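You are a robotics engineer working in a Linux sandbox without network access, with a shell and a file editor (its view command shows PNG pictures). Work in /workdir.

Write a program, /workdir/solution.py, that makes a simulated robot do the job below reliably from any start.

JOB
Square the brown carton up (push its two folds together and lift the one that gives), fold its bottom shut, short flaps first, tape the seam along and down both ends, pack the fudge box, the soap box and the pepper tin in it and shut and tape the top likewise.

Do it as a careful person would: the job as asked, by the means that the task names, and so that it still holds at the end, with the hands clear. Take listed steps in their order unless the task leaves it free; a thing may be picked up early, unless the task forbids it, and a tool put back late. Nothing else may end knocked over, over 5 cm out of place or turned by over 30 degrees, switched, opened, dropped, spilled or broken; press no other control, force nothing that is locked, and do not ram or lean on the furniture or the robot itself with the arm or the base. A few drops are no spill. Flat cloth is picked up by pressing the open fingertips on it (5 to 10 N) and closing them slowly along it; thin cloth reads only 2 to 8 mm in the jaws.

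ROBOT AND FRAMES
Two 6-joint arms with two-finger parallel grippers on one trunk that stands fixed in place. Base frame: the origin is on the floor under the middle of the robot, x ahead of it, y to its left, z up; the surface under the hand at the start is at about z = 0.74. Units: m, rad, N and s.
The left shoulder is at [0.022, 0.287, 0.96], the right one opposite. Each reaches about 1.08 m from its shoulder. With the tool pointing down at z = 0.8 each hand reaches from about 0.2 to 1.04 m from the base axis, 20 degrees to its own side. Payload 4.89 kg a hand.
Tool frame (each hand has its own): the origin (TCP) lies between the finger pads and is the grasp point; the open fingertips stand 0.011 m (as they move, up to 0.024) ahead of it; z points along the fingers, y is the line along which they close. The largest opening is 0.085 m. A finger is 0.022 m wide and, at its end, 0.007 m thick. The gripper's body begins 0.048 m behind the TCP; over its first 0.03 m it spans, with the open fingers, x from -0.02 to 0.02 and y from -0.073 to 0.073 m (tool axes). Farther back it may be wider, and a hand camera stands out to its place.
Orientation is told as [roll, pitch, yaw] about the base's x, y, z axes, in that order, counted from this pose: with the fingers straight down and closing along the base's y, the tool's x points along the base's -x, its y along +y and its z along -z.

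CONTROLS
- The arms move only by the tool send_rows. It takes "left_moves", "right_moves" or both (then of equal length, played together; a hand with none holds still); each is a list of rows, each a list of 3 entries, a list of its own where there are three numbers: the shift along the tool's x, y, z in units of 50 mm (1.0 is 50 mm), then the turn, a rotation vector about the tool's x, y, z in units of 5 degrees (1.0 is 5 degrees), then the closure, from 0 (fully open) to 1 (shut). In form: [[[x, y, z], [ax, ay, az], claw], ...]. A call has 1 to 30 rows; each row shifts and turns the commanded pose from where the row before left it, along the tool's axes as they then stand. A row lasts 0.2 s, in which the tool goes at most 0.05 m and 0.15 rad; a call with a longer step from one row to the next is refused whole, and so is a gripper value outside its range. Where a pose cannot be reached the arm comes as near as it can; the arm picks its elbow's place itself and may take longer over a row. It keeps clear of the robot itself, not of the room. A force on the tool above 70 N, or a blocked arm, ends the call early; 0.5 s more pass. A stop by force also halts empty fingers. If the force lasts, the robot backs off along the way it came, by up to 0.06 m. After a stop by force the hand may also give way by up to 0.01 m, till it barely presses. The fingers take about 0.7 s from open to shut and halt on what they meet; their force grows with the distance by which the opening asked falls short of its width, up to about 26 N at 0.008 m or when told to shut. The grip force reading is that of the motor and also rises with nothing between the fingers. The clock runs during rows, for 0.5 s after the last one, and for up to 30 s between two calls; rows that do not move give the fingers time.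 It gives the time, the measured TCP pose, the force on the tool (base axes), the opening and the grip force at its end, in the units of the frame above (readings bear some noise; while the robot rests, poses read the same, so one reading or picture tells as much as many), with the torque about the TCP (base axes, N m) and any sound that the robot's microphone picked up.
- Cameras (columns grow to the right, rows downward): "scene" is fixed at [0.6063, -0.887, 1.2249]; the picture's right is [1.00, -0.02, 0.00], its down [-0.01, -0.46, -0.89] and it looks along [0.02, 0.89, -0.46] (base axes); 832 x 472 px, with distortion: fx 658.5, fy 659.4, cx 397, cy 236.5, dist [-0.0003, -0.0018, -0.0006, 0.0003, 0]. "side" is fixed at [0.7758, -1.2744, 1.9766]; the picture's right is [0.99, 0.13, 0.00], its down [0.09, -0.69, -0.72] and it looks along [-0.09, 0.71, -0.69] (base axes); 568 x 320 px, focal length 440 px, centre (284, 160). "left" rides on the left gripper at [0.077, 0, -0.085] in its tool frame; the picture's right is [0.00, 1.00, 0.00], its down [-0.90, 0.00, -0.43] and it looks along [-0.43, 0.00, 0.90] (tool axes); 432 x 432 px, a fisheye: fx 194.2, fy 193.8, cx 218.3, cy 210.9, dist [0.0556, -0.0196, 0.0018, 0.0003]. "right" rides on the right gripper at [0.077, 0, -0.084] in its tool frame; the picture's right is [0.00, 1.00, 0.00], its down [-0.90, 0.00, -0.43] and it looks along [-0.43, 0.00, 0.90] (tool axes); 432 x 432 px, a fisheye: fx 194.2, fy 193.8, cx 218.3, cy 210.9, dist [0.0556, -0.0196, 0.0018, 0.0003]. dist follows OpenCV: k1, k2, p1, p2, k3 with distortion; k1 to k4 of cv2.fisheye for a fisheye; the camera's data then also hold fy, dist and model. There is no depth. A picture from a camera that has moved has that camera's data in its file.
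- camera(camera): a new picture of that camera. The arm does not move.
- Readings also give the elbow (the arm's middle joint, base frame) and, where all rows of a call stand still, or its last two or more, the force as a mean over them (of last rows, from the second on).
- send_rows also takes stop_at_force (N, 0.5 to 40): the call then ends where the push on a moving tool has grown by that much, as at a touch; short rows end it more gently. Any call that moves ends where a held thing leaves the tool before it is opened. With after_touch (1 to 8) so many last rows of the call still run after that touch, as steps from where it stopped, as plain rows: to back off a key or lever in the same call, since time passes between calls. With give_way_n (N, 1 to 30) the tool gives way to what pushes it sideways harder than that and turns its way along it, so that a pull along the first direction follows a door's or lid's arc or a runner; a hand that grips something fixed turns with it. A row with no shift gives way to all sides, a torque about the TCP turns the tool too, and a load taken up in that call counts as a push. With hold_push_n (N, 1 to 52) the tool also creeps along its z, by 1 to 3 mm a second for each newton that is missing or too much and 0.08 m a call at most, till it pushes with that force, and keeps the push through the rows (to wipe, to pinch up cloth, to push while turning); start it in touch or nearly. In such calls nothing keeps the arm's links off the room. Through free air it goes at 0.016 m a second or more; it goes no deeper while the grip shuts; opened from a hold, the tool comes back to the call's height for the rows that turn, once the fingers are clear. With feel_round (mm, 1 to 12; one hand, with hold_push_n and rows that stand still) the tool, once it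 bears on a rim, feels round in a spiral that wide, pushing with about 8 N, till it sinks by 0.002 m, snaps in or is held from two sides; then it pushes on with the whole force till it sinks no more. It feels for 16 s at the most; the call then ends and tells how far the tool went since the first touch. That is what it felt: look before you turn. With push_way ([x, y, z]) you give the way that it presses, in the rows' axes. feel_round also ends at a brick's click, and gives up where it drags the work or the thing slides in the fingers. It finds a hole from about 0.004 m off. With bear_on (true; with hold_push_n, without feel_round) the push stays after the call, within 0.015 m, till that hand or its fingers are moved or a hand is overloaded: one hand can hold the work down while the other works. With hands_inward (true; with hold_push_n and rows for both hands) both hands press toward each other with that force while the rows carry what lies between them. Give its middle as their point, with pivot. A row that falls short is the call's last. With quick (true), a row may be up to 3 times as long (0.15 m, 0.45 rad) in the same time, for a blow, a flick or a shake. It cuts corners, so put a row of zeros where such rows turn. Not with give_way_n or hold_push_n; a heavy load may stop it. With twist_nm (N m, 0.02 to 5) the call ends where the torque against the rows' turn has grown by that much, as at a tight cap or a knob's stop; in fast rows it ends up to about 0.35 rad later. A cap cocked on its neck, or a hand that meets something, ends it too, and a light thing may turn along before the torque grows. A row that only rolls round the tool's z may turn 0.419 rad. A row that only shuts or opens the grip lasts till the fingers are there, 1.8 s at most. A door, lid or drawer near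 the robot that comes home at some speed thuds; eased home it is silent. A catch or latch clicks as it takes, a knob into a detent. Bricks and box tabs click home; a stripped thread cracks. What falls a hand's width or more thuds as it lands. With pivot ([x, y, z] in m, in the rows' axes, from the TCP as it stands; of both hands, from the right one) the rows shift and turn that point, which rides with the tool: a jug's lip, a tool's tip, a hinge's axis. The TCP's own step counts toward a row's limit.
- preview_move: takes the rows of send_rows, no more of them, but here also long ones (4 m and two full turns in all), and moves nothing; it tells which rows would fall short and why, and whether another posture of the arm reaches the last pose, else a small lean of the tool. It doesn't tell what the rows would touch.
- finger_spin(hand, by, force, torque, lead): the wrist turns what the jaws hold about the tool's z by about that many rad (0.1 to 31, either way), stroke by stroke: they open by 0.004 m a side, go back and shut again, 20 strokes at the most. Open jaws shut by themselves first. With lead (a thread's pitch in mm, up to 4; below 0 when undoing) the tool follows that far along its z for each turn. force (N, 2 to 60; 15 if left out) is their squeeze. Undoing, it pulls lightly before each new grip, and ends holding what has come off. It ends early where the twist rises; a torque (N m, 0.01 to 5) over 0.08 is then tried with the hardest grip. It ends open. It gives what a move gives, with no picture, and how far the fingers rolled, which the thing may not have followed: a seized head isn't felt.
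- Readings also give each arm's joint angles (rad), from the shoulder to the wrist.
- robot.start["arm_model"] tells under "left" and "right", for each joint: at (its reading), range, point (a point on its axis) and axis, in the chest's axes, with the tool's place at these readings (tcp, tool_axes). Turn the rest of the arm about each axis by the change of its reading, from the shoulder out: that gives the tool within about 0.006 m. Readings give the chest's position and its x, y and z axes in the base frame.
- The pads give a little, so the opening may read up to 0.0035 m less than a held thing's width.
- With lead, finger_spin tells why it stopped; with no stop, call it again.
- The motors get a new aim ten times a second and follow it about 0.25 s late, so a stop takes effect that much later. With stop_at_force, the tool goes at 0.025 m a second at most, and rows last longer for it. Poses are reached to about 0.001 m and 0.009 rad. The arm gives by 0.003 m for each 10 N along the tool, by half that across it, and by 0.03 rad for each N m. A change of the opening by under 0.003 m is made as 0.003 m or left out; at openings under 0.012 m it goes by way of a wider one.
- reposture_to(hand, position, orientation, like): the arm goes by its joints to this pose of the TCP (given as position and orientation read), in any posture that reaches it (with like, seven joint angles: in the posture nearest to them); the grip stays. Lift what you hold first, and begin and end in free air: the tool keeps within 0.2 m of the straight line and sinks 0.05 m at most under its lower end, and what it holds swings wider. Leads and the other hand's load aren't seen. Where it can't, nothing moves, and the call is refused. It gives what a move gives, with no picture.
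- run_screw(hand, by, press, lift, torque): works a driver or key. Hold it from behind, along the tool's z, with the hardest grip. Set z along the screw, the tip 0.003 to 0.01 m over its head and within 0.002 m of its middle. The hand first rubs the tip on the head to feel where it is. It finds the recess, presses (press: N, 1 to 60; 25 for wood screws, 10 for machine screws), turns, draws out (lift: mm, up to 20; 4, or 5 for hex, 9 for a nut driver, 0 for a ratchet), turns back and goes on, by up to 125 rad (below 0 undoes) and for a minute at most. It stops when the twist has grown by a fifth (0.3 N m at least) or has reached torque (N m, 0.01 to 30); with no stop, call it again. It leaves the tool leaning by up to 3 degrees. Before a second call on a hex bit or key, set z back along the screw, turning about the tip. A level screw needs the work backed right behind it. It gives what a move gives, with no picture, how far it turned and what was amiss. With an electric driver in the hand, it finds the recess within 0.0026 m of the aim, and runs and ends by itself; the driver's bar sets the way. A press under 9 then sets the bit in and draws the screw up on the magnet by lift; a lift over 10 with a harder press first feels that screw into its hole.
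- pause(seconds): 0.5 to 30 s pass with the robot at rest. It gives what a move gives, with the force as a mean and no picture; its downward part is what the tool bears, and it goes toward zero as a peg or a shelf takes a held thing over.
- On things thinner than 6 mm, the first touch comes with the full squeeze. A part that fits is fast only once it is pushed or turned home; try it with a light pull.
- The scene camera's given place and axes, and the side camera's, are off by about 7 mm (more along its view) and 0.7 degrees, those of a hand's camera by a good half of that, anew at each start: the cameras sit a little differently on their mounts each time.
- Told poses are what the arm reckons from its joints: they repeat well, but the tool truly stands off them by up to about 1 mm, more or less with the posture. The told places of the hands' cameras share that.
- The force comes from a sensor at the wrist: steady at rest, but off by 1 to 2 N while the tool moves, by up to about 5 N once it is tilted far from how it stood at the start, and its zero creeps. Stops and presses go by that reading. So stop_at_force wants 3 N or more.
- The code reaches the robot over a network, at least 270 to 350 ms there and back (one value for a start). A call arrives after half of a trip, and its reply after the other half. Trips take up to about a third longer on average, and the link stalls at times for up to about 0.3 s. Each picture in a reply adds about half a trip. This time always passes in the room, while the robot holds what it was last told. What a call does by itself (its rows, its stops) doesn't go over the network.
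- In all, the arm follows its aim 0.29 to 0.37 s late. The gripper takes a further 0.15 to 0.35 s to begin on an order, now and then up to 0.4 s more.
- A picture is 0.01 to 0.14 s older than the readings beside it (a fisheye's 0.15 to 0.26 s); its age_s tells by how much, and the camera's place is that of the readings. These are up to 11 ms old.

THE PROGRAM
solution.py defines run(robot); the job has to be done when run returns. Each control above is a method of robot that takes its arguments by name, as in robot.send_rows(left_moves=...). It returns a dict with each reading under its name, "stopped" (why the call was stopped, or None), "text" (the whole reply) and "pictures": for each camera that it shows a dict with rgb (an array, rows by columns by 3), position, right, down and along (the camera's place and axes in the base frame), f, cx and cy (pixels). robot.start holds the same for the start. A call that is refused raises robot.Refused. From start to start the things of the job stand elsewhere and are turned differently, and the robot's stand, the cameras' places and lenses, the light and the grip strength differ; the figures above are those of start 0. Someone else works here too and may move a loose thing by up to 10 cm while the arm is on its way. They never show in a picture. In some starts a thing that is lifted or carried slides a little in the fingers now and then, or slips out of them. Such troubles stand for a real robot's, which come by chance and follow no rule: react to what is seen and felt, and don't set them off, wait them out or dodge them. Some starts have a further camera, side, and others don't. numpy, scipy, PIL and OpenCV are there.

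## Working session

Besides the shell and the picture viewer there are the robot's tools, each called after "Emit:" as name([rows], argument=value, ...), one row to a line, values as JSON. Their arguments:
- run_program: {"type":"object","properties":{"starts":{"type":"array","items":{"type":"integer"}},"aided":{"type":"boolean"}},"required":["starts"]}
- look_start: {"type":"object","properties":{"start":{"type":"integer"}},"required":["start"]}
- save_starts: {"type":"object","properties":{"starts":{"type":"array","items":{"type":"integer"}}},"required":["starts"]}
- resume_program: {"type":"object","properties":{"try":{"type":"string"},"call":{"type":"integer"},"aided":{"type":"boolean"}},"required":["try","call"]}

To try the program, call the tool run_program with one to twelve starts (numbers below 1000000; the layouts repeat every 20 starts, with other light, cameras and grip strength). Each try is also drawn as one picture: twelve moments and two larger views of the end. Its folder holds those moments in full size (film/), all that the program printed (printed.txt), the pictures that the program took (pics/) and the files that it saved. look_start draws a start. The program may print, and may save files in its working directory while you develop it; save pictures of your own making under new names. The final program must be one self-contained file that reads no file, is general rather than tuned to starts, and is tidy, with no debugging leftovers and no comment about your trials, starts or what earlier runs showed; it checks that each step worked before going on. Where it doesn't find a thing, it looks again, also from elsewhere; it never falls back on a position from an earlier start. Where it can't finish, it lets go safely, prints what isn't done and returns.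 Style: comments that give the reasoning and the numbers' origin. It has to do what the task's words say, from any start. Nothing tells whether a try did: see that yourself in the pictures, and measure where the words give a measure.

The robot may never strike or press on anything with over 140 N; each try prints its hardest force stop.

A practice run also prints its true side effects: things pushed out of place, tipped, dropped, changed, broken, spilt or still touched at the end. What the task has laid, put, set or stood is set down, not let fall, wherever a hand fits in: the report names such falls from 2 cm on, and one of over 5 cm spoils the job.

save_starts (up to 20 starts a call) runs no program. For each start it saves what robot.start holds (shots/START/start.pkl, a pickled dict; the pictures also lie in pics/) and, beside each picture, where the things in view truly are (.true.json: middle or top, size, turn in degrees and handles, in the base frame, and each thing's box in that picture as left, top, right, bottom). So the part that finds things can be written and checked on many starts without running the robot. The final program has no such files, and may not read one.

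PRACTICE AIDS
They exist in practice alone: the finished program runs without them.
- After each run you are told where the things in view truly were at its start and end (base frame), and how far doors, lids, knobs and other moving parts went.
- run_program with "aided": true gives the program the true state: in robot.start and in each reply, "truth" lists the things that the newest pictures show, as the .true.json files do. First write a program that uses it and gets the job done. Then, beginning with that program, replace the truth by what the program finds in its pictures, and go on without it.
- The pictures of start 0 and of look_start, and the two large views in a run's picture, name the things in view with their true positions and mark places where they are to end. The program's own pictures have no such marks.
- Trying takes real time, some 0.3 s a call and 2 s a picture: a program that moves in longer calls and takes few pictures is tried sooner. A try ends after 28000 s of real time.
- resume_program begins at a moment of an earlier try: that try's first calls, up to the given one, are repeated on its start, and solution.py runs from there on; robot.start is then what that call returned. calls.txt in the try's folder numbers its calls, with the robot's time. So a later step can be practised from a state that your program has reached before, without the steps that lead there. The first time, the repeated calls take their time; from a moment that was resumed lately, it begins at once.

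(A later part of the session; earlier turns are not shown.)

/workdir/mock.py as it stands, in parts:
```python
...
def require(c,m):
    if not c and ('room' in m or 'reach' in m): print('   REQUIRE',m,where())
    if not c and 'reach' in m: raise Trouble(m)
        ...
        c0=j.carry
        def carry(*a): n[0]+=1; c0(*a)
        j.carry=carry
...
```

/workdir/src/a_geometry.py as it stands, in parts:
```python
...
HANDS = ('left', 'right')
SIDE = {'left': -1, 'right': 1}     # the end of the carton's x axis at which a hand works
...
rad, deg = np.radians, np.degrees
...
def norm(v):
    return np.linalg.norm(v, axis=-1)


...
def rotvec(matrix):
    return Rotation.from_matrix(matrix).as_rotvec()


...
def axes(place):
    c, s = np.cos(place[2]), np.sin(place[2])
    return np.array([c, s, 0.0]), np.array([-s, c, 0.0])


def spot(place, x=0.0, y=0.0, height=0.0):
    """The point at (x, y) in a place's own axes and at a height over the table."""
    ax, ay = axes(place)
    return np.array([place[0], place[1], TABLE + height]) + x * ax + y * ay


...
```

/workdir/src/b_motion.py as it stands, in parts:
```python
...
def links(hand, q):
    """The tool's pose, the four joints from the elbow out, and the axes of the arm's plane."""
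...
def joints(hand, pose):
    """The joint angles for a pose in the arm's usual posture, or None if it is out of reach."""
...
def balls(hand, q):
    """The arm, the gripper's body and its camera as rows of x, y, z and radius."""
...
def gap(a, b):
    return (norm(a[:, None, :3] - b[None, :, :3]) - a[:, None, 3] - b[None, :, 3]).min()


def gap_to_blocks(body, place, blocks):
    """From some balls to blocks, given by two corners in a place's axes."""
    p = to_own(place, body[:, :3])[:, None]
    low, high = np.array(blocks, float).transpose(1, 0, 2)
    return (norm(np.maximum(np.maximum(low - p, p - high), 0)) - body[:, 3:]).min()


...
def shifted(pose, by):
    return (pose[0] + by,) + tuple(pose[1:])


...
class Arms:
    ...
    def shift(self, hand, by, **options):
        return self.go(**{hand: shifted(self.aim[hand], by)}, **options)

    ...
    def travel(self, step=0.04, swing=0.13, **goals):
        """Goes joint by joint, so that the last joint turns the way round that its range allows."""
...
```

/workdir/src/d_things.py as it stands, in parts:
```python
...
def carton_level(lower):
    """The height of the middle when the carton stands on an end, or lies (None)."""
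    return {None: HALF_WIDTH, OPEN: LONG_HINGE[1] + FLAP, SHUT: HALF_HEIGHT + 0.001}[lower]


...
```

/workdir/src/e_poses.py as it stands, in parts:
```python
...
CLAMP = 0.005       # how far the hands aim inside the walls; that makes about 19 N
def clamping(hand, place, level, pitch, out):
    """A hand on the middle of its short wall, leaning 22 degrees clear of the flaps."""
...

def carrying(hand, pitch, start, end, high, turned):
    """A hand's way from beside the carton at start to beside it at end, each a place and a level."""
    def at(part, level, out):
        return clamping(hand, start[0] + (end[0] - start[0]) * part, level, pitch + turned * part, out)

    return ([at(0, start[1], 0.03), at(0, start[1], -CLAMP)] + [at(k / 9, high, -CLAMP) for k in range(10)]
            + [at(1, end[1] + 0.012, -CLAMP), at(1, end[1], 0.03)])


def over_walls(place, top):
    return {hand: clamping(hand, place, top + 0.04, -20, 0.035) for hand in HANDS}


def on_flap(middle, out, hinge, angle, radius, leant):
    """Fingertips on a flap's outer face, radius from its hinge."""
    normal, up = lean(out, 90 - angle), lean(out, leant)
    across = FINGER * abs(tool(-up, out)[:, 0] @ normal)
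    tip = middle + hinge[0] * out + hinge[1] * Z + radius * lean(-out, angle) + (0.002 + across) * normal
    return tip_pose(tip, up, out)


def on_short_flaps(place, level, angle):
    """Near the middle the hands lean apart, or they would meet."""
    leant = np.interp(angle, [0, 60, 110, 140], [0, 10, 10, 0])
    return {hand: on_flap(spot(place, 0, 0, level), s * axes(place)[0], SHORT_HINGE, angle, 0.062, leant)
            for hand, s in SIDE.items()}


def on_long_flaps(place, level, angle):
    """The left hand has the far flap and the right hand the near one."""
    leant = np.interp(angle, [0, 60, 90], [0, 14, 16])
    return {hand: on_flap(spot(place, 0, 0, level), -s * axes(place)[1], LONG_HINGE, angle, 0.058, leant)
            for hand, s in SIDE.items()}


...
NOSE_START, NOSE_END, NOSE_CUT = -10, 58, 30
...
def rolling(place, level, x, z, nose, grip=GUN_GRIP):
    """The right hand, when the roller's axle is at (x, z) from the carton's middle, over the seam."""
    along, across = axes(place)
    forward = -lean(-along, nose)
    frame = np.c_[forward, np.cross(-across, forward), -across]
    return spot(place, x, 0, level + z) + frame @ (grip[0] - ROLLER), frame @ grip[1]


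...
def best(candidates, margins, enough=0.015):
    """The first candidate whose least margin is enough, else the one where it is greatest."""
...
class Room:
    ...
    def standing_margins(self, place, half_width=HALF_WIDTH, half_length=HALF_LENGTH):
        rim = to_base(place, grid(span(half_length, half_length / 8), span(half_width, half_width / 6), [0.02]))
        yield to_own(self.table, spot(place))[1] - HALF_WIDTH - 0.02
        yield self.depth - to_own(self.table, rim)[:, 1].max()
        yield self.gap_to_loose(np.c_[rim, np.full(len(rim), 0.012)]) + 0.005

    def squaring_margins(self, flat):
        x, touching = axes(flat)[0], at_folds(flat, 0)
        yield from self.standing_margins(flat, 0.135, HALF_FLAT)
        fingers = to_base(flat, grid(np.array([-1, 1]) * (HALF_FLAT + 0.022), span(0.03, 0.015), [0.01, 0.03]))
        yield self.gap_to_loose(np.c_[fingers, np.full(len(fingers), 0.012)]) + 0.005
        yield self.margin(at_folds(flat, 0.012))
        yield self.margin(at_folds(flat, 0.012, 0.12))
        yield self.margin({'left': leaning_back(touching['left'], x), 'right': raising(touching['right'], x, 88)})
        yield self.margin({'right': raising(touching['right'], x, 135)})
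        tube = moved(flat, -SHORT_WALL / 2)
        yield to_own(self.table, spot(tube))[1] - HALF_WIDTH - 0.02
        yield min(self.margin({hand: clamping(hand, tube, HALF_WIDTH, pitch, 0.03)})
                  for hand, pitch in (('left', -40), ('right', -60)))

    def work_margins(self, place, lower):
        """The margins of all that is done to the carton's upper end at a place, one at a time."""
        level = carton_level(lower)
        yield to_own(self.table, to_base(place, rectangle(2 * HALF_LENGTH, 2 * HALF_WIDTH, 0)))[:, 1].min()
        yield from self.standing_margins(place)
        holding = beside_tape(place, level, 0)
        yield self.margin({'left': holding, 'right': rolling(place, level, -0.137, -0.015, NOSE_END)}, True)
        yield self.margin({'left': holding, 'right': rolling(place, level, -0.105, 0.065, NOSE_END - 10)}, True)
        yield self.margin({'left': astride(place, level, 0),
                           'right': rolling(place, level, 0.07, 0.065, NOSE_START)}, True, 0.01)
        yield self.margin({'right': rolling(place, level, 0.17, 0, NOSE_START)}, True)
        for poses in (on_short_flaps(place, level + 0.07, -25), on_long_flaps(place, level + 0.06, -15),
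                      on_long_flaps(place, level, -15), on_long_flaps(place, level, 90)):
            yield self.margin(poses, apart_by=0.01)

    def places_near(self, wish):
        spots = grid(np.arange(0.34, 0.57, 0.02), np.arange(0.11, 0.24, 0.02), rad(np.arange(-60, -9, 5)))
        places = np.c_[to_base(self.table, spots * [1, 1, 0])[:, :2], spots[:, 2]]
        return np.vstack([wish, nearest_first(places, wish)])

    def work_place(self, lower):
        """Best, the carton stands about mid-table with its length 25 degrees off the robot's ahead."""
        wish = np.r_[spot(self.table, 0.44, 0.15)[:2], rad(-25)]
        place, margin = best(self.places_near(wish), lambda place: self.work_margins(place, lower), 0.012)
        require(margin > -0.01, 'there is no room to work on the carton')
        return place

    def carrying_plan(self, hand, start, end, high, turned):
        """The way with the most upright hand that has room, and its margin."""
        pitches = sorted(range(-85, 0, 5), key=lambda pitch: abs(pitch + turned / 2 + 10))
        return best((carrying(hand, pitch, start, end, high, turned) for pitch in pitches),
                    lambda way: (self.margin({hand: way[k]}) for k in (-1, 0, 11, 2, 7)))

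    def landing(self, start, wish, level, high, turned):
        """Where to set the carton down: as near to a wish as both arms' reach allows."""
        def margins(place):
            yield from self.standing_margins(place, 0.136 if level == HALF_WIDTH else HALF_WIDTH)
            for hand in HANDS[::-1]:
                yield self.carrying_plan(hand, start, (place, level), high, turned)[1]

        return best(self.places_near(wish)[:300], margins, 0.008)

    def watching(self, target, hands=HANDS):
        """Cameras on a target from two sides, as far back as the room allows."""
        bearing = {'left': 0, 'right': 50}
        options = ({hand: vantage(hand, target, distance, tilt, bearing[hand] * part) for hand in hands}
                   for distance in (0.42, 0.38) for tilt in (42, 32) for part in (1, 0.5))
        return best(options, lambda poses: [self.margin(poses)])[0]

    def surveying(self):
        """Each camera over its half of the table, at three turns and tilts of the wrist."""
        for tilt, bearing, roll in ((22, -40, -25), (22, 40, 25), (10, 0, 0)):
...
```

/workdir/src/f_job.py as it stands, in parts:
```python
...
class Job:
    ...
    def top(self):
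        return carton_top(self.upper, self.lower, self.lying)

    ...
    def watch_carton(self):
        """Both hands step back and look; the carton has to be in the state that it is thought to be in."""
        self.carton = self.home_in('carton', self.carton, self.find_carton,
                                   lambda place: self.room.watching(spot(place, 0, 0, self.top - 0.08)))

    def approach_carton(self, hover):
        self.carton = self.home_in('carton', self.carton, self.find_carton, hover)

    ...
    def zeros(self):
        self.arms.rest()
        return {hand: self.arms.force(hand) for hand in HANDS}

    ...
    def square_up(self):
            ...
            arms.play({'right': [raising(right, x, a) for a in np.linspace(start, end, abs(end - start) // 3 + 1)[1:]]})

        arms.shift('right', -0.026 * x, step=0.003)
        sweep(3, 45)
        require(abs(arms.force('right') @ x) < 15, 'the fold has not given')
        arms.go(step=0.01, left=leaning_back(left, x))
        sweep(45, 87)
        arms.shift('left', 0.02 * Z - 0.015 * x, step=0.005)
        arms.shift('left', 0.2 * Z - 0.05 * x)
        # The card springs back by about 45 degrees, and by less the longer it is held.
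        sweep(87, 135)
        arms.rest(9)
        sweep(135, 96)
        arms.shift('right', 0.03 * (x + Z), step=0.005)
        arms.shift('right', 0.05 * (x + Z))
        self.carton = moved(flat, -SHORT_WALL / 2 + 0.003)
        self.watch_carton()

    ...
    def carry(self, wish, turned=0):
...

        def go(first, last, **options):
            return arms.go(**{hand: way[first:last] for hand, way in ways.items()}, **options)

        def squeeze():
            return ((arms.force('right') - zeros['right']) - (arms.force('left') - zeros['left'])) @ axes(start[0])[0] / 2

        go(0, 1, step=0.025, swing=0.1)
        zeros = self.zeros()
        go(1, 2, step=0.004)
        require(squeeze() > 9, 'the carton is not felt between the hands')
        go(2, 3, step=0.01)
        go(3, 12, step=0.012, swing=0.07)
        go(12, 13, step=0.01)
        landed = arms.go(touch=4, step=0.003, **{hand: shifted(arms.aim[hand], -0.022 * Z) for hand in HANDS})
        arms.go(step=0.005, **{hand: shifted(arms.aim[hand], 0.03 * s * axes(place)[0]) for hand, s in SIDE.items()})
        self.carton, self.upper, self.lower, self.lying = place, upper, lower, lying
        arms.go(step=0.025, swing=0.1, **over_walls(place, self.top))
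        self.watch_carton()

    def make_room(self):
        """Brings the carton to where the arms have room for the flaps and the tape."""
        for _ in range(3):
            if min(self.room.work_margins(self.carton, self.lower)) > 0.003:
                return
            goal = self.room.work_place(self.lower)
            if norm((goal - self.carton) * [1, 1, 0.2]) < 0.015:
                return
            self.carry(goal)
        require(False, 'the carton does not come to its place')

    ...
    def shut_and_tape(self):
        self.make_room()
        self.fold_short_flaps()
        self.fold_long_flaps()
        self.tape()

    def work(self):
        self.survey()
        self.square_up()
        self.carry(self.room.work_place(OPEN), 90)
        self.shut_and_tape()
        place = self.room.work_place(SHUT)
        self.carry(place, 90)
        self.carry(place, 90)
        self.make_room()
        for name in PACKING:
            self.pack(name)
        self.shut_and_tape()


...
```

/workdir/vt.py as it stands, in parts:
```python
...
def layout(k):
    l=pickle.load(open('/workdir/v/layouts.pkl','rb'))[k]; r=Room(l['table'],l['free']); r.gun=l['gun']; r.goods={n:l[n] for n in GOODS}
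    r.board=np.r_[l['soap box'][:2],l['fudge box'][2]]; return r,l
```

```bash
cd /workdir && cat > t8.py <<'EOF'
from vt import *
for k in (13,0):
  r,l=layout(k)
  for hd in (-20,-35,-45):
    p=np.r_[spot(r.table,.44,.15)[:2],rad(hd)]
    if k==13 and hd==-45: p=np.array([.6645,-.0355,rad(-45)])
    for lv in (.136,.0535):
        o=[]
        for a in (60,90,110,125,140,152):
            P=on_short_flaps(p,lv,a); A,B=[balls(h,joints(h,P[h])) for h in HANDS]
            D=norm(A[:,None,:3]-B[None,:,:3])-A[:,None,3]-B[None,:,3]; i,j=np.unravel_index(D.argmin(),D.shape)
            o.append('%4.0f(%d,%d)'%(1e3*D.min(),i,j))
        print(k,hd,lv,*o)
EOF
python3 t8.py; cat runs/015_start13/printed.txt | cut -c1-200 | head -8;  grep -h "!" runs/01[34]_start13/printed.txt | cut -c1-200
```

```text
13 -20 0.136   68(23,20)   48(23,20)   50(23,20)   18(23,20)   -5(23,20)    8(23,20)
13 -20 0.0535   68(23,20)   48(23,20)   50(23,20)   18(23,20)   -5(23,20)    8(23,20)
13 -35 0.136   88(23,20)   69(23,20)   71(23,20)   41(23,20)   19(23,20)   31(23,20)
13 -35 0.0535   88(23,20)   69(23,20)   71(23,20)   41(23,20)   19(23,20)   31(23,20)
13 -45 0.136   98(28,28)   75(28,28)   78(28,28)   61(23,20)   37(23,22)   51(23,20)
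13 -45 0.0535   98(28,28)   75(28,28)   78(28,28)   61(23,20)   37(23,22)   51(23,20)
0 -20 0.136   58(23,20)   37(23,20)   39(23,20)    6(23,20)  -19(23,20)   -6(23,20)
0 -20 0.0535   58(23,20)   37(23,20)   39(23,20)    6(23,20)  -19(23,20)   -6(23,20)
0 -35 0.136   74(23,20)   55(23,20)   57(23,20)   26(23,20)    4(23,20)   16(23,20)
0 -35 0.0535   74(23,20)   55(23,20)   57(23,20)   26(23,20)    4(23,20)   16(23,20)
0 -45 0.136   88(23,20)   69(23,20)   71(23,20)   41(23,20)   20(23,20)   31(23,20)
0 -45 0.0535   88(23,20)   69(23,20)   71(23,20)   41(23,20)   20(23,20)   31(23,20)
152 142.6 Bbf0 Btf0 Bw90 fbf0 ftf0 lbf152 ltf-0 lw90 rbf153 rtf-0 rw90 [0.6, -0.099, 0.876] -45.0 90 FL [ 1.3 -1.6  3. ] FR [-1.9  1.2  2.5]
100 154.2 Bbf0 Btf0 Bw90 fbf0 ftf0 lbf101 ltf-0 lw90 rbf102 rtf-0 rw90 [0.6, -0.1, 0.876] -45.0 90 FL [-0.4 -0.4  0.5] FR [0.4 0.6 0.3]
rest 155.8 Bbf0 Btf0 Bw90 fbf0 ftf0 lbf92 ltf-0 lw90 rbf93 rtf-0 rw90 [0.6, -0.1, 0.876] -45.0 90 FL [ 0.  -0.6 -0.9] FR [ 0.2  0.4 -0.8]
45 166.6 Bbf45 Btf1 Bw90 fbf41 ftf0 lbf92 ltf-0 lw90 rbf93 rtf-0 rw90 [0.604, -0.097, 0.876] -45.0 90 FL [3.8 5.  1.9] FR [-4.7 -5.2  1.4]
88 169.5 Bbf85 Btf1 Bw90 fbf85 ftf0 lbf92 ltf-0 lw90 rbf93 rtf-0 rw90 [0.604, -0.097, 0.876] -45.0 90 FL [0.9 3.7 5.7] FR [-2.4 -3.6  5.6]
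92 170.6 Bbf89 Btf1 Bw90 fbf88 ftf0 lbf92 ltf-0 lw90 rbf93 rtf-0 rw90 [0.604, -0.097, 0.876] -45.0 90 FL [2.3 2.4 5.4] FR [-1.6 -3.5  6.2]
40 182.7 Bbf52 Btf1 Bw90 fbf53 ftf0 lbf92 ltf-0 lw90 rbf93 rtf-0 rw90 [0.604, -0.097, 0.876] -45.0 90 FL [-0.5  0.2  0.1] FR [ 0.1 -0.5 -0.7]
free 184.3 Bbf52 Btf1 Bw90 fbf53 ftf0 lbf92 ltf-0 lw90 rbf93 rtf-0 rw90 [0.604, -0.097, 0.876] -45.0 90 FL [-0.2  0.1 -0.2] FR [ 0.   0.1 -0.4]
  ! 158.0 ['the left forearm leant on something, up to 35 N', 'stopped in row 11 (left hand): the arm was blocked (forearm on something outside); the commanded pose is now the measured one']
  ! 159.1 ['the left forearm leant on something, up to 60 N', 'stopped in row 2 (left hand): the arm was blocked; the commanded pose is now the measured one']
  ! 162.0 ['the left forearm leant on something, up to 7 N']
  ! 165.9 ['stopped in row 13 (right hand): the force on the tool passed its limit at 76 N (the readings are from after the stop); the command']
  ! 167.2 ['stopped in row 3 (right hand): the force on the tool passed its limit at 80 N (the readings are from after the stop); the commande']
```

```bash
cd /workdir && python3 - <<'EOF'
s=open('src/e_poses.py').read()
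a=s.index('def carrying('); b=s.index('def on_flap(')
s=s[:a]+'''def carrying(hand, pitch, start, end, high, turned):
    """A hand's way from beside the carton at start to beside it at end, each a place and a level.

    The yaw changes last: with its hand pitched far, the right wrist's last joint is near its end.
    """
    places = np.linspace(start[0], np.r_[end[0][:2], start[0][2]], 10)
    return ([clamping(hand, *start, pitch, out) for out in (0.03, -CLAMP)]
            + [clamping(hand, place, high, pitch + turned * k / 9, -CLAMP) for k, place in enumerate(places)]
            + [clamping(hand, end[0], level, pitch + turned, out)
               for level, out in ((high, -CLAMP), (end[1] + 0.012, -CLAMP), (end[1], 0.03))])


def over_walls(place, top):
    return {hand: clamping(hand, place, top + 0.04, -5, 0.035) for hand in HANDS}


'''+s[b:]
s=s.replace("leant = np.interp(angle, [0, 60, 110, 140], [0, 10, 10, 0])","leant = np.interp(angle, [0, 60, 140, 152], [0, 11, 11, 8])")
s=s.replace('''        yield min(self.margin({hand: clamping(hand, tube, HALF_WIDTH, pitch, 0.03)})
                  for hand, pitch in (('left', -40), ('right', -60)))
''','''        yield self.margin(over_walls(tube, 2 * HALF_WIDTH))
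''')
s=s.replace('''        yield self.margin({'left': holding, 'right': rolling(place, level, -0.137, -0.015, NOSE_END)}, True)
        yield self.margin({'left': holding, 'right': rolling(place, level, -0.105, 0.065, NOSE_END - 10)}, True)
''','''        for x, z, nose in ((-0.135, 0.06, NOSE_END), (-0.137, -0.015, NOSE_END), (-0.105, 0.065, NOSE_END - 10),
                           (-0.165, -0.015, NOSE_CUT)):
            yield self.margin({'left': holding, 'right': rolling(place, level, x, z, nose)}, True)
''')
s=s.replace('''        for poses in (on_short_flaps(place, level + 0.07, -25), on_long_flaps(place, level + 0.06, -15),
                      on_long_flaps(place, level, -15), on_long_flaps(place, level, 90)):
            yield self.margin(poses, apart_by=0.01)
''','''        for poses in (on_short_flaps(place, level + 0.08, -25), on_short_flaps(place, level, 110),
                      on_long_flaps(place, level + 0.075, -15), on_long_flaps(place, level, -15),
                      on_long_flaps(place, level, 90)):
            yield self.margin(poses, apart_by=0.02)
''')
s=s.replace("for k in (-1, 0, 11, 2, 7)))","for k in (11, -1, 0, 12, 2, 3, 4, 5, 6, 7, 9)))")
s=s.replace('''            yield from self.standing_margins(place, 0.136 if level == HALF_WIDTH else HALF_WIDTH)
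            for hand in HANDS[::-1]:
                yield self.carrying_plan(hand, start, (place, level), high, turned)[1]

        return best(self.places_near(wish)[:300], margins, 0.008)
''','''            yield from self.standing_margins(place, 0.136 if level == HALF_WIDTH else HALF_WIDTH)
            for hand in HANDS[::-1]:
                yield self.carrying_plan(hand, start, (place, level), high, turned)[1]

        return best(self.places_near(wish)[:100], margins, 0.008)

    def turning_place(self, level, then, high):
        """Where the carton can be turned without moving it."""
        def margins(place):
            yield from self.standing_margins(place, 0.136)
            for hand in HANDS[::-1]:
                yield self.carrying_plan(hand, (place, level), (place, then), high, 90)[1]

        return best(self.places_near(np.r_[spot(self.table, 0.46, 0.17)[:2], rad(-50)]), margins, 0.012)[0]
''')
open('src/e_poses.py','w').write(s)

s=open('src/f_job.py').read()
s=s.replace('''        arms.shift('left', 0.2 * Z - 0.05 * x)
''','''        arms.shift('left', 0.2 * Z - 0.05 * x)
        arms.travel(**self.room.watching(spot(flat, -0.15, 0, 0.15), ['left']))
''')
a=s.index('    def carry('); b=s.index('        def go(first')
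s=s[:a]+'''    def turn_over(self, wish=None):
        """A quarter turn that brings the carton's near side to the top."""
        after = (self.upper, self.lower, False) if self.lying else (self.lower, self.upper, True)
        level = carton_level(None if after[2] else after[1])
        high = np.hypot(self.level, level) + 0.018      # what swings under the middle clears the table
        goal = self.carton if wish is None else wish
        if self.room.landing((self.carton, self.level), goal, level, high, 90)[1] < 0.003:
            self.move_carton(self.room.turning_place(self.level, level, high))
        self.carry(self.carton if wish is None else wish, level, high, 90)
        self.upper, self.lower, self.lying = after
        self.let_go_of_carton()

    def move_carton(self, wish):
        self.carry(wish, self.level, self.level + 0.02, 0)
        self.let_go_of_carton()

    def let_go_of_carton(self):
        arms = self.arms
        arms.go(step=0.005, **{hand: shifted(arms.aim[hand], 0.03 * s * axes(self.carton)[0]) for hand, s in SIDE.items()})
        arms.go(step=0.025, swing=0.1, **over_walls(self.carton, self.top))
        self.watch_carton()

    def carry(self, wish, level, high, turned):
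        """Both hands clamp the carton by its short walls and set it down near a wished place."""
        arms, room = self.arms, self.room
        self.approach_carton(lambda place: over_walls(place, self.top))
        start = self.carton, self.level
        place, margin = room.landing(start, wish, level, high, turned)
        require(margin > -0.005, 'there is no room to carry the carton')
        ways = {hand: room.carrying_plan(hand, start, (place, level), high, turned)[0] for hand in HANDS}

'''+s[b:]
a=s.index("        go(3, 12, step"); b=s.index('    def make_room')
s=s[:a]+'''        go(3, 13, step=0.012, swing=0.07)
        go(13, 14, step=0.01)
        arms.go(touch=4, step=0.003, **{hand: shifted(arms.aim[hand], -0.022 * Z) for hand in HANDS})
        self.carton = place

'''+s[b:]
s=s.replace("            self.carry(goal)\n","            self.move_carton(goal)\n")
s=s.replace('''        self.carry(self.room.work_place(OPEN), 90)
        self.shut_and_tape()
        place = self.room.work_place(SHUT)
        self.carry(place, 90)
        self.carry(place, 90)
''','''        self.turn_over(self.room.work_place(OPEN))
        self.shut_and_tape()
        self.turn_over()
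        self.turn_over(self.room.work_place(SHUT))
''')
open('src/f_job.py','w').write(s)
EOF
python3 mock.py
```

```text
0 robot 801s calls 387 carries 4 cpu 14
    let_go_of_carton:193<turn_over:185 T left fing loose -9
    let_go_of_carton:194<turn_over:185 T left fing loose 3
    carry:212<move_carton:188<turn_over:182 T left fixed -4
    carry:212<move_carton:188<turn_over:182 T arms 26
    carry:214<move_carton:188<turn_over:182 T arms 28
   REQUIRE a place is out of reach pack:371
   TROUBLE a place is out of reach
1 robot 450s calls 218 carries 4 cpu 9
    carry:212<move_carton:188<turn_over:182 B left fixed -4
    carry:212<move_carton:188<turn_over:182 B arms 19
    carry:214<move_carton:188<turn_over:182 B arms 28
   REQUIRE a place is out of reach home_in:62<watch_carton:86<let_go_of_carton:195
   TROUBLE a place is out of reach
2 robot 103s calls 45 carries 1 cpu 2
    let_go_of_carton:194<turn_over:185 B right joint -9
    let_go_of_carton:194<turn_over:185 B right unreachable -1000
   REQUIRE a place is out of reach home_in:62<watch_carton:86<let_go_of_carton:195
   TROUBLE a place is out of reach
3 robot 123s calls 54 carries 1 cpu 2
    let_go_of_carton:194<turn_over:185 B right joint -6
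    let_go_of_carton:194<turn_over:185 B right unreachable -1000
4 robot 801s calls 387 carries 4 cpu 8
5 robot 798s calls 387 carries 4 cpu 8
    home_in:62<pack:361 T left carton 8
6 robot 841s calls 407 carries 5 cpu 17
    home_in:62<watch_carton:86<let_go_of_carton:195 B right fixed 0
    carry:212<move_carton:188<turn_over:182 B arms -27
    carry:212<move_carton:188<turn_over:182 B left fixed -4
    carry:214<move_carton:188<turn_over:182 B arms -21
    carry:216<move_carton:188<turn_over:182 B arms -4
    carry:217<move_carton:188<turn_over:182 B arms -15
    let_go_of_carton:194<move_carton:189<turn_over:182 B left fixed -1
    carry:212<turn_over:183 T left fixed 2
    let_go_of_carton:193<turn_over:185 T right fing loose -5
    carry:212<move_carton:188<make_room:230 T right fing loose -13
    carry:214<move_carton:188<make_room:230 T right fing loose -11
    let_go_of_carton:193<move_carton:189<make_room:230 T right fing loose -5
    roll:296<tape:330 T right fixed -6
    roll:296<tape:334 T right fixed -3
7 robot 792s calls 379 carries 4 cpu 8
      left fixed -22
    home_in:62<pack:361 T left carton 12
8 robot 801s calls 387 carries 4 cpu 9
    pack:363 T left fixed -16
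    pack:364 T left fixed -25
    pack:365 T left fixed -25
    pack:367 T left fixed -25
    pack:368 T left fixed -2
9 robot 802s calls 387 carries 4 cpu 9
    carry:212<move_carton:188<turn_over:182 B arms 3
    carry:212<move_carton:188<turn_over:182 B left fixed -1
   REQUIRE a place is out of reach home_in:62<watch_carton:86<let_go_of_carton:195
   TROUBLE a place is out of reach
10 robot 103s calls 45 carries 1 cpu 1
    let_go_of_carton:194<turn_over:185 B right unreachable -1000
11 robot 801s calls 386 carries 4 cpu 9
    square_up:147  right fing loose 1
    square_up:147  right loose -0
    square_up:148  right fing loose 3
    take_gun:272<tape:312 B right carton 15
    take_gun:273<tape:312 B right carton 15
    take_gun:274<tape:312 B right carton 15
    take_gun:277<tape:312 B right carton 15
    take_gun:278<tape:312 B right carton 15
    put_gun_back:284<tape:340 B right carton 15
    put_gun_back:285<tape:340 B right carton 15
    put_gun_back:286<tape:340 B right carton 15
    put_gun_back:288<tape:340 B right carton 15
    put_gun_back:289<tape:340 B right carton 15
   REQUIRE a place is out of reach home_in:62<watch_carton:86<let_go_of_carton:195
   TROUBLE a place is out of reach
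12 robot 103s calls 45 carries 1 cpu 1
    let_go_of_carton:194<turn_over:185 B right joint -2
    let_go_of_carton:194<turn_over:185 B right unreachable -1000
   REQUIRE a place is out of reach home_in:62<watch_carton:86<let_go_of_carton:195
   TROUBLE a place is out of reach
13 robot 104s calls 45 carries 1 cpu 2
    let_go_of_carton:194<turn_over:185 B right joint -10
    let_go_of_carton:194<turn_over:185 B right unreachable -1000
14 robot 804s calls 387 carries 4 cpu 9
    carry:212<move_carton:188<turn_over:182 B arms 1
    carry:212<move_carton:188<turn_over:182 B left fixed 2
    carry:214<move_carton:188<turn_over:182 B arms 12
    carry:217<move_carton:188<turn_over:182 B arms 18
15 robot 805s calls 387 carries 4 cpu 8
    pack:371 T left joint -7
    pack:373 T left joint -2
    pack:376 T left joint -7
16 robot 781s calls 378 carries 4 cpu 8
    home_in:62<pack:361 T left carton 12
17 robot 798s calls 387 carries 4 cpu 9
      left fixed -12
   REQUIRE a place is out of reach home_in:62<watch_carton:86<let_go_of_carton:195
   TROUBLE a place is out of reach
18 robot 104s calls 45 carries 1 cpu 2
      left fixed -0
    let_go_of_carton:194<turn_over:185 B right joint 1
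    let_go_of_carton:194<turn_over:185 B right unreachable -1000
19 robot 796s calls 387 carries 4 cpu 9
      left fixed -2
    carry:212<move_carton:188<turn_over:182 B left fixed -1
    carry:212<move_carton:188<turn_over:182 B arms 22
    carry:214<move_carton:188<turn_over:182 B arms 24
    pack:371 T left joint 1
    pack:376 T left joint 1
```

```bash
cd /workdir && cat src/a_geometry.py src/b_motion.py > solution.py && cat >> solution.py <<'EOF'

def run(robot):
    arms=Arms(robot); rng=np.random.default_rng(0); out=open('head.txt','w')
    head=[([-0.12,-0.05,0],[-0.02,0.05,0.7]),([-0.12,-0.15,0.64],[0.03,0.15,0.8])]
    for hand in HANDS:
        n=0; q0=joints(hand,arms.aim[hand])
        while n<45:
            q=q0.copy(); q[0]=rng.uniform(.5,1.6)*(1 if True else -1); q[1]=rng.uniform(0,1.0); q[2]=rng.uniform(.8,1.7); q[3]=q[1]+q[2]+rng.uniform(-.3,.3); q[5]=0
            b=balls(hand,q); g=gap_to_blocks(b,np.zeros(3),head)
            if not -.06<g<.015 or b[:,2].min()<.9: continue
            pose=links(hand,q)[0]
            other='left' if hand=='right' else 'right'
            if gap(b,balls(other,joints(other,arms.aim[other])))<.06: continue
            rows=[]; p,r=arms.aim[hand]
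            for qq in np.linspace(q0,q,7)[1:]:
                P,R=links(hand,qq)[0]; rows.append([(r.T@(P-p)/.05).tolist(),(deg(rotvec(r.T@R))/5).tolist(),0]); p,r=P,R
            try: t=robot.preview_move(**{hand+'_moves':rows})['text']
            except robot.Refused as e: t='REFUSED '+str(e)
            i=np.argmin([gap_to_blocks(b[k:k+1],np.zeros(3),head) for k in range(len(b))])
            print(hand,q[:2].round(2),'%.0f'%(g*1e3),i,b[i,:3].round(3),t.replace('\n',' | ')[:260],file=out); n+=1
    out.close()
EOF
```

```text
(no output)
```

Emit:
run_program(starts=[0])

```text
start 0: the program ran to its end; ended at 36 s after 90 calls; force stops 0; side effects: none; picture: runs/021_start0/film.png
truly, at the start (base frame, m): brown carton middle [0.611, -0.115, 0.742], turned -37.0 degrees; fudge box middle [0.351, -0.02, 0.767], turned -36.0 degrees; brown carton inside top [0.585, -0.151, 0.828], turned -37.0 degrees; soap box middle [0.415, 0.07, 0.766], turned -36.0 degrees; pepper tin middle [0.479, 0.16, 0.768], turned -36.0 degrees; open gear bag middle [0.619, 0.315, 0.794]; narrow board middle [0.415, 0.07, 0.744], turned -36.0 degrees; brown carton back bottom flap middle [0.69, -0.292, 0.752], turned to 0.0 degrees (shut 90.0, open 0.0); brown carton left top flap middle [0.637, -0.022, 0.749], turned to 0.0 degrees (shut 90.0, open 0.0); brown carton right bottom flap middle [0.721, -0.31, 0.745], turned to -0.0 degrees (shut 90.0, open 0.0); brown carton front bottom flap middle [0.555, -0.19, 0.742], turned to 0.0 degrees (shut 90.0, open 0.0); brown carton front top flap middle [0.668, -0.04, 0.742], turned to 0.0 degrees (shut 90.0, open 0.0); brown carton left bottom flap middle [0.529, -0.166, 0.749], turned to 0.0 degrees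 (shut 90.0, open 0.0); brown carton left wall middle [0.583, -0.094, 0.749], turned to 2.0 degrees (shut 90.0, open 0.0); brown carton back wall middle [0.747, -0.218, 0.752], turned to 178.0 degrees (shut 90.0, open 0.0); brown carton right wall middle [0.775, -0.239, 0.745], turned to 2.0 degrees (shut 90.0, open 0.0)
truly, at the end (base frame, m): brown carton middle [0.611, -0.115, 0.742], turned -37.0 degrees; fudge box middle [0.351, -0.02, 0.767], turned -36.0 degrees; brown carton inside top [0.585, -0.151, 0.828], turned -37.0 degrees; soap box middle [0.415, 0.07, 0.766], turned -36.0 degrees; pepper tin middle [0.479, 0.16, 0.768], turned -36.0 degrees; open gear bag middle [0.619, 0.315, 0.794]; narrow board middle [0.415, 0.07, 0.744], turned -36.0 degrees; brown carton back bottom flap middle [0.69, -0.292, 0.752], turned to 0.0 degrees (shut 90.0, open 0.0); brown carton left top flap middle [0.637, -0.022, 0.749], turned to 0.0 degrees (shut 90.0, open 0.0); brown carton right bottom flap middle [0.721, -0.31, 0.745], turned to -0.0 degrees (shut 90.0, open 0.0); brown carton front bottom flap middle [0.555, -0.19, 0.742], turned to 0.0 degrees (shut 90.0, open 0.0); brown carton front top flap middle [0.668, -0.04, 0.742], turned to 0.0 degrees (shut 90.0, open 0.0); brown carton left bottom flap middle [0.529, -0.166, 0.749], turned to 0.0 degrees (shut 90.0, open 0.0); brown carton left wall middle [0.583, -0.094, 0.749], turned to 2.0 degrees (shut 90.0, open 0.0); brown carton back wall middle [0.747, -0.218, 0.752], turned to 178.0 degrees (shut 90.0, open 0.0); brown carton right wall middle [0.775, -0.239, 0.745], turned to 2.0 degrees (shut 90.0, open 0.0)
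truly, parts that move: brown carton back bottom flap turns from 90 (shut) to 0 (open) degrees: 0 at the start, 0 to 0 on the way, 0 at the end; brown carton left top flap turns from 90 (shut) to 0 (open) degrees: 0 at the start, 0 to 0 on the way, 0 at the end; brown carton right bottom flap turns from 90 (shut) to 0 (open) degrees: -0 at the start, -0 to -0 on the way, -0 at the end; brown carton front bottom flap turns from 90 (shut) to 0 (open) degrees: 0 at the start, 0 to 0 on the way, 0 at the end; brown carton front top flap turns from 90 (shut) to 0 (open) degrees: 0 at the start, 0 to 0 on the way, 0 at the end; brown carton left bottom flap turns from 90 (shut) to 0 (open) degrees: 0 at the start, 0 to 0 on the way, 0 at the end; brown carton left wall turns from 90 (shut) to 0 (open) degrees: 2 at the start, 2 to 2 on the way, 2 at the end; brown carton back wall turns from 90 (shut) to 0 (open) degrees: 178 at the start, 178 to 178 on the way, 178 at the end
```

```bash
cd /workdir && ls runs/021_start0; head -2 runs/021_start0/head.txt; python3 - <<'EOF'
import re
rows=[]
for l in open('runs/021_start0/head.txt'):
    m=re.match(r'(\w+) (\[.*?\]) (-?\d+) (\d+) (\[.*?\]) (.*)',l); rows.append((m[1],int(m[3]),m[2],m[4],m[5],m[6]))
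for r in sorted(rows): print(r[0][0],r[1],r[3],re.sub(' +',' ',r[4]),'SHORT '+r[5][:70] if 'short' in r[5] and 'no row' not in r[5].lower() else r[5][:10])
EOF
```

```text
calls.txt
film
film.png
head.txt
pics
printed.txt
solution.py
left [1.44 0.03] -47 19 [0.03  0.008 1.416] left hand would fall short: row 6 (row 6: the arm would meet the robot's body; short by 0.004 m and 0.017 rad; no clear posture reaches the last pose from here; it does with the tool turned by [-0.035, 0.262, 0.052] rad about the base axes)
left [1.46 0.06] -47 22 [-0.027 -0.025  1.53 ] left hand would fall short: row 6 (row 6: the arm would meet the robot's body; short by 0.114 m and 0.244 rad; no clear posture reaches the last pose from here)
l -47 20 [0.023 0. 1.52 ] SHORT left hand would fall short: row 6 (row 6: the arm would meet the robot
l -47 20 [0.009 0.014 1.466] SHORT left hand would fall short: row 6 (row 6: the arm would meet the robot
l -47 20 [ 0.014 -0.035 1.501] SHORT left hand would fall short: row 6 (row 6: the arm would meet the robot
l -47 23 [ 0.014 -0.065 1.54 ] SHORT left hand would fall short: row 6 (row 6: the arm would meet the robot
l -47 20 [ 0.002 -0.069 1.514] SHORT left hand would fall short: row 5, 6 (row 5: the arm would meet the ot
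l -47 20 [-0.013 0.009 1.428] every row 
l -47 19 [0.03 0.008 1.416] SHORT left hand would fall short: row 6 (row 6: the arm would meet the robot
l -47 20 [-0.015 -0.055 1.441] SHORT left hand would fall short: row 5, 6 (row 5: the arm would meet the ot
l -47 22 [-0.027 -0.025 1.53 ] SHORT left hand would fall short: row 6 (row 6: the arm would meet the robot
l -47 19 [ 0.023 -0.015 1.402] SHORT left hand would fall short: row 5, 6 (row 5: the arm would meet the ot
l -47 19 [ 0.006 -0.013 1.527] SHORT left hand would fall short: row 5, 6 (row 5: the arm would meet the ot
l -47 20 [-0.053 -0.006 1.364] SHORT left hand would fall short: row 6 (row 6: the arm would meet the robot
l -47 19 [ 0.003 -0.106 1.425] SHORT left hand would fall short: row 5, 6 (row 5: the arm would meet the ot
l -47 20 [-0.06 -0.026 1.329] SHORT left hand would fall short: row 6 (row 6: the arm would meet the robot
l -47 19 [-0.02 0. 1.393] SHORT left hand would fall short: row 6 (row 6: the arm would meet the robot
l -47 19 [-0.021 -0.003 1.382] SHORT left hand would fall short: row 6 (row 6: the arm would meet the robot
l -47 18 [ 0.028 -0.005 1.482] SHORT left hand would fall short: row 6 (row 6: the arm would meet the robot
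l -47 23 [-0.084 -0.041 1.535] SHORT left hand would fall short: row 5, 6 (row 5: the arm would meet the ro
l -47 18 [ 0.015 -0.103 1.462] SHORT left hand would fall short: row 4, 5, 6 (row 4: the arm would meet the
l -46 20 [ 0.031 -0.011 1.5 ] SHORT left hand would fall short: row 6 (row 6: the arm would meet the robot
l -45 20 [-0.018 0.013 1.372] every row 
l -45 26 [-0.034 -0.05 1.54 ] SHORT left hand would fall short: row 5, 6 (row 5: the arm would meet the ro
l -45 26 [-0.044 -0.053 1.516] SHORT left hand would fall short: row 6 (row 6: the arm would meet the robot
l -45 27 [-0.064 0.029 1.513] SHORT left hand would fall short: row 5, 6 (row 5: the arm would meet the ro
l -37 20 [-0.036 -0.06 1.228] SHORT left hand would fall short: row 6 (row 6: the arm would meet the robot
l -36 20 [4.100e-02 1.000e-03 1.413e+00] every row 
l -32 28 [ 0.043 -0.058 1.425] SHORT left hand would fall short: row 6 (row 6: the arm would meet the robot
l -24 30 [ 0.031 -0.093 1.438] every row 
l -13 30 [0.042 0.002 1.426] every row 
l -2 5 [0.034 0.197 1.347] every row 
l 3 5 [0.058 0.196 1.346] every row 
l 3 5 [0.063 0.17 1.33 ] every row 
l 4 5 [0.057 0.159 1.323] every row 
l 4 5 [0.048 0.153 1.318] every row 
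l 5 5 [0.059 0.199 1.349] every row 
l 5 5 [0.04 0.208 1.353] every row 
l 7 5 [0.071 0.188 1.341] every row 
l 7 5 [0.061 0.157 1.321] every row 
l 8 5 [0.067 0.195 1.346] every row 
l 11 5 [0.023 0.217 1.357] every row 
l 12 20 [0.084 0.018 1.563] every row 
l 13 5 [0.06 0.211 1.355] every row 
l 14 5 [0.061 0.212 1.356] every row 
l 14 5 [0.031 0.221 1.359] every row 
l 15 5 [0.076 0.199 1.348] every row 
r -47 20 [1.000e-03 2.700e-02 1.476e+00] SHORT right hand would fall short: row 6 (row 6: the arm would meet the robo
r -47 20 [-0.009 -0.005 1.426] every row 
r -47 22 [-0.007 0.033 1.533] SHORT right hand would fall short: row 6 (row 6: the arm would meet the robo
r -47 22 [-0.007 0.065 1.537] SHORT right hand would fall short: row 6 (row 6: the arm would meet the robo
r -47 19 [0.011 0.036 1.412] SHORT right hand would fall short: row 5, 6 (row 5: the arm would meet the o
r -47 20 [-0.049 -0.014 1.336] SHORT right hand would fall short: row 6 (row 6: the arm would meet the robo
r -47 19 [-0.013 -0.023 1.457] SHORT right hand would fall short: row 6 (row 6: the arm would meet the robo
r -47 20 [-0.063 0.019 1.308] SHORT right hand would fall short: row 5, 6 (row 5: the arm would meet the o
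r -47 20 [-0.064 0.034 1.346] SHORT right hand would fall short: row 5, 6 (row 5: the arm would meet the o
r -47 19 [-0.013 0.056 1.443] SHORT right hand would fall short: row 5, 6 (row 5: the arm would meet the o
r -47 19 [-0.021 0.064 1.528] SHORT right hand would fall short: row 5, 6 (row 5: the arm would meet the o
r -47 19 [-0.024 -0.005 1.339] SHORT right hand would fall short: row 6 (row 6: the arm would meet the robo
r -47 18 [0.025 0.002 1.538] SHORT right hand would fall short: row 5, 6 (row 5: the arm would meet the o
r -47 18 [0.023 0.036 1.521] SHORT right hand would fall short: row 5, 6 (row 5: the arm would meet the o
r -47 18 [ 0.022 -0.015 1.508] SHORT right hand would fall short: row 5, 6 (row 5: the arm would meet the o
r -47 19 [-0.036 0.046 1.342] SHORT right hand would fall short: row 5, 6 (row 5: the arm would meet the o
r -45 26 [0.022 0.034 1.525] SHORT right hand would fall short: row 6 (row 6: the arm would meet the robo
r -45 27 [-0.017 0.048 1.539] SHORT right hand would fall short: row 6 (row 6: the arm would meet the robo
r -45 27 [-0.03 0.006 1.527] SHORT right hand would fall short: row 6 (row 6: the arm would meet the robo
r -45 28 [-0.039 -0.011 1.519] SHORT right hand would fall short: row 6 (row 6: the arm would meet the robo
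r -45 27 [-0.039 0.079 1.521] SHORT right hand would fall short: row 6 (row 6: the arm would meet the robo
r -45 26 [-0.043 0.068 1.526] SHORT right hand would fall short: row 6 (row 6: the arm would meet the robo
r -45 28 [-0.06 0.044 1.505] SHORT right hand would fall short: row 5, 6 (row 5: the arm would meet the r
r -45 26 [-0.059 0.123 1.508] SHORT right hand would fall short: row 5, 6 (row 5: the arm would meet the o
r -45 25 [-0.063 0.041 1.533] SHORT right hand would fall short: row 5, 6 (row 5: the arm would meet the r
r -45 26 [-0.086 0.061 1.536] SHORT right hand would fall short: row 5, 6 (row 5: the arm would meet the r
r -44 28 [0.031 0.069 1.441] SHORT right hand would fall short: row 6 (row 6: the arm would meet the robo
r -41 28 [-0.045 0.027 1.544] SHORT right hand would fall short: row 6 (row 6: the arm would meet the robo
r -30 20 [-0.088 0.067 1.296] SHORT right hand would fall short: row 5, 6 (row 5: the arm would meet the o
r -27 20 [-0.088 0.07 1.29 ] SHORT right hand would fall short: row 5, 6 (row 5: the arm would meet the o
r -25 29 [ 0.029 -0.042 1.437] every row 
r -6 5 [ 0.021 -0.184 1.338] SHORT right hand would fall short: row 5, 6 (row 5: the arm would meet the o
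r -3 20 [ 0.074 -0.008 1.524] every row 
r -3 32 [0.052 0.108 1.458] every row 
r -2 5 [ 0.04 -0.197 1.347] every row 
r -2 32 [0.053 0.069 1.457] every row 
r -1 20 [0.055 0.005 1.341] every row 
r 0 20 [ 0.077 -0.014 1.49 ] every row 
r 3 5 [ 0.065 -0.176 1.334] SHORT right hand would fall short: row 5 (row 5: the arm would meet the othe
r 3 5 [ 0.036 -0.206 1.351] SHORT right hand would fall short: row 5, 6 (row 5: the arm would meet the o
r 10 32 [0.063 0.049 1.369] every row 
r 11 5 [ 0.034 -0.217 1.357] every row 
r 11 5 [ 0.036 -0.142 1.309] SHORT right hand would fall short: row 4, 5, 6 (row 4: the arm would meet th
r 13 5 [ 0.022 -0.219 1.357] SHORT right hand would fall short: row 5, 6 (row 5: the arm would meet the o
r 14 5 [ 0.025 -0.221 1.359] SHORT right hand would fall short: row 5, 6 (row 5: the arm would meet the o
```

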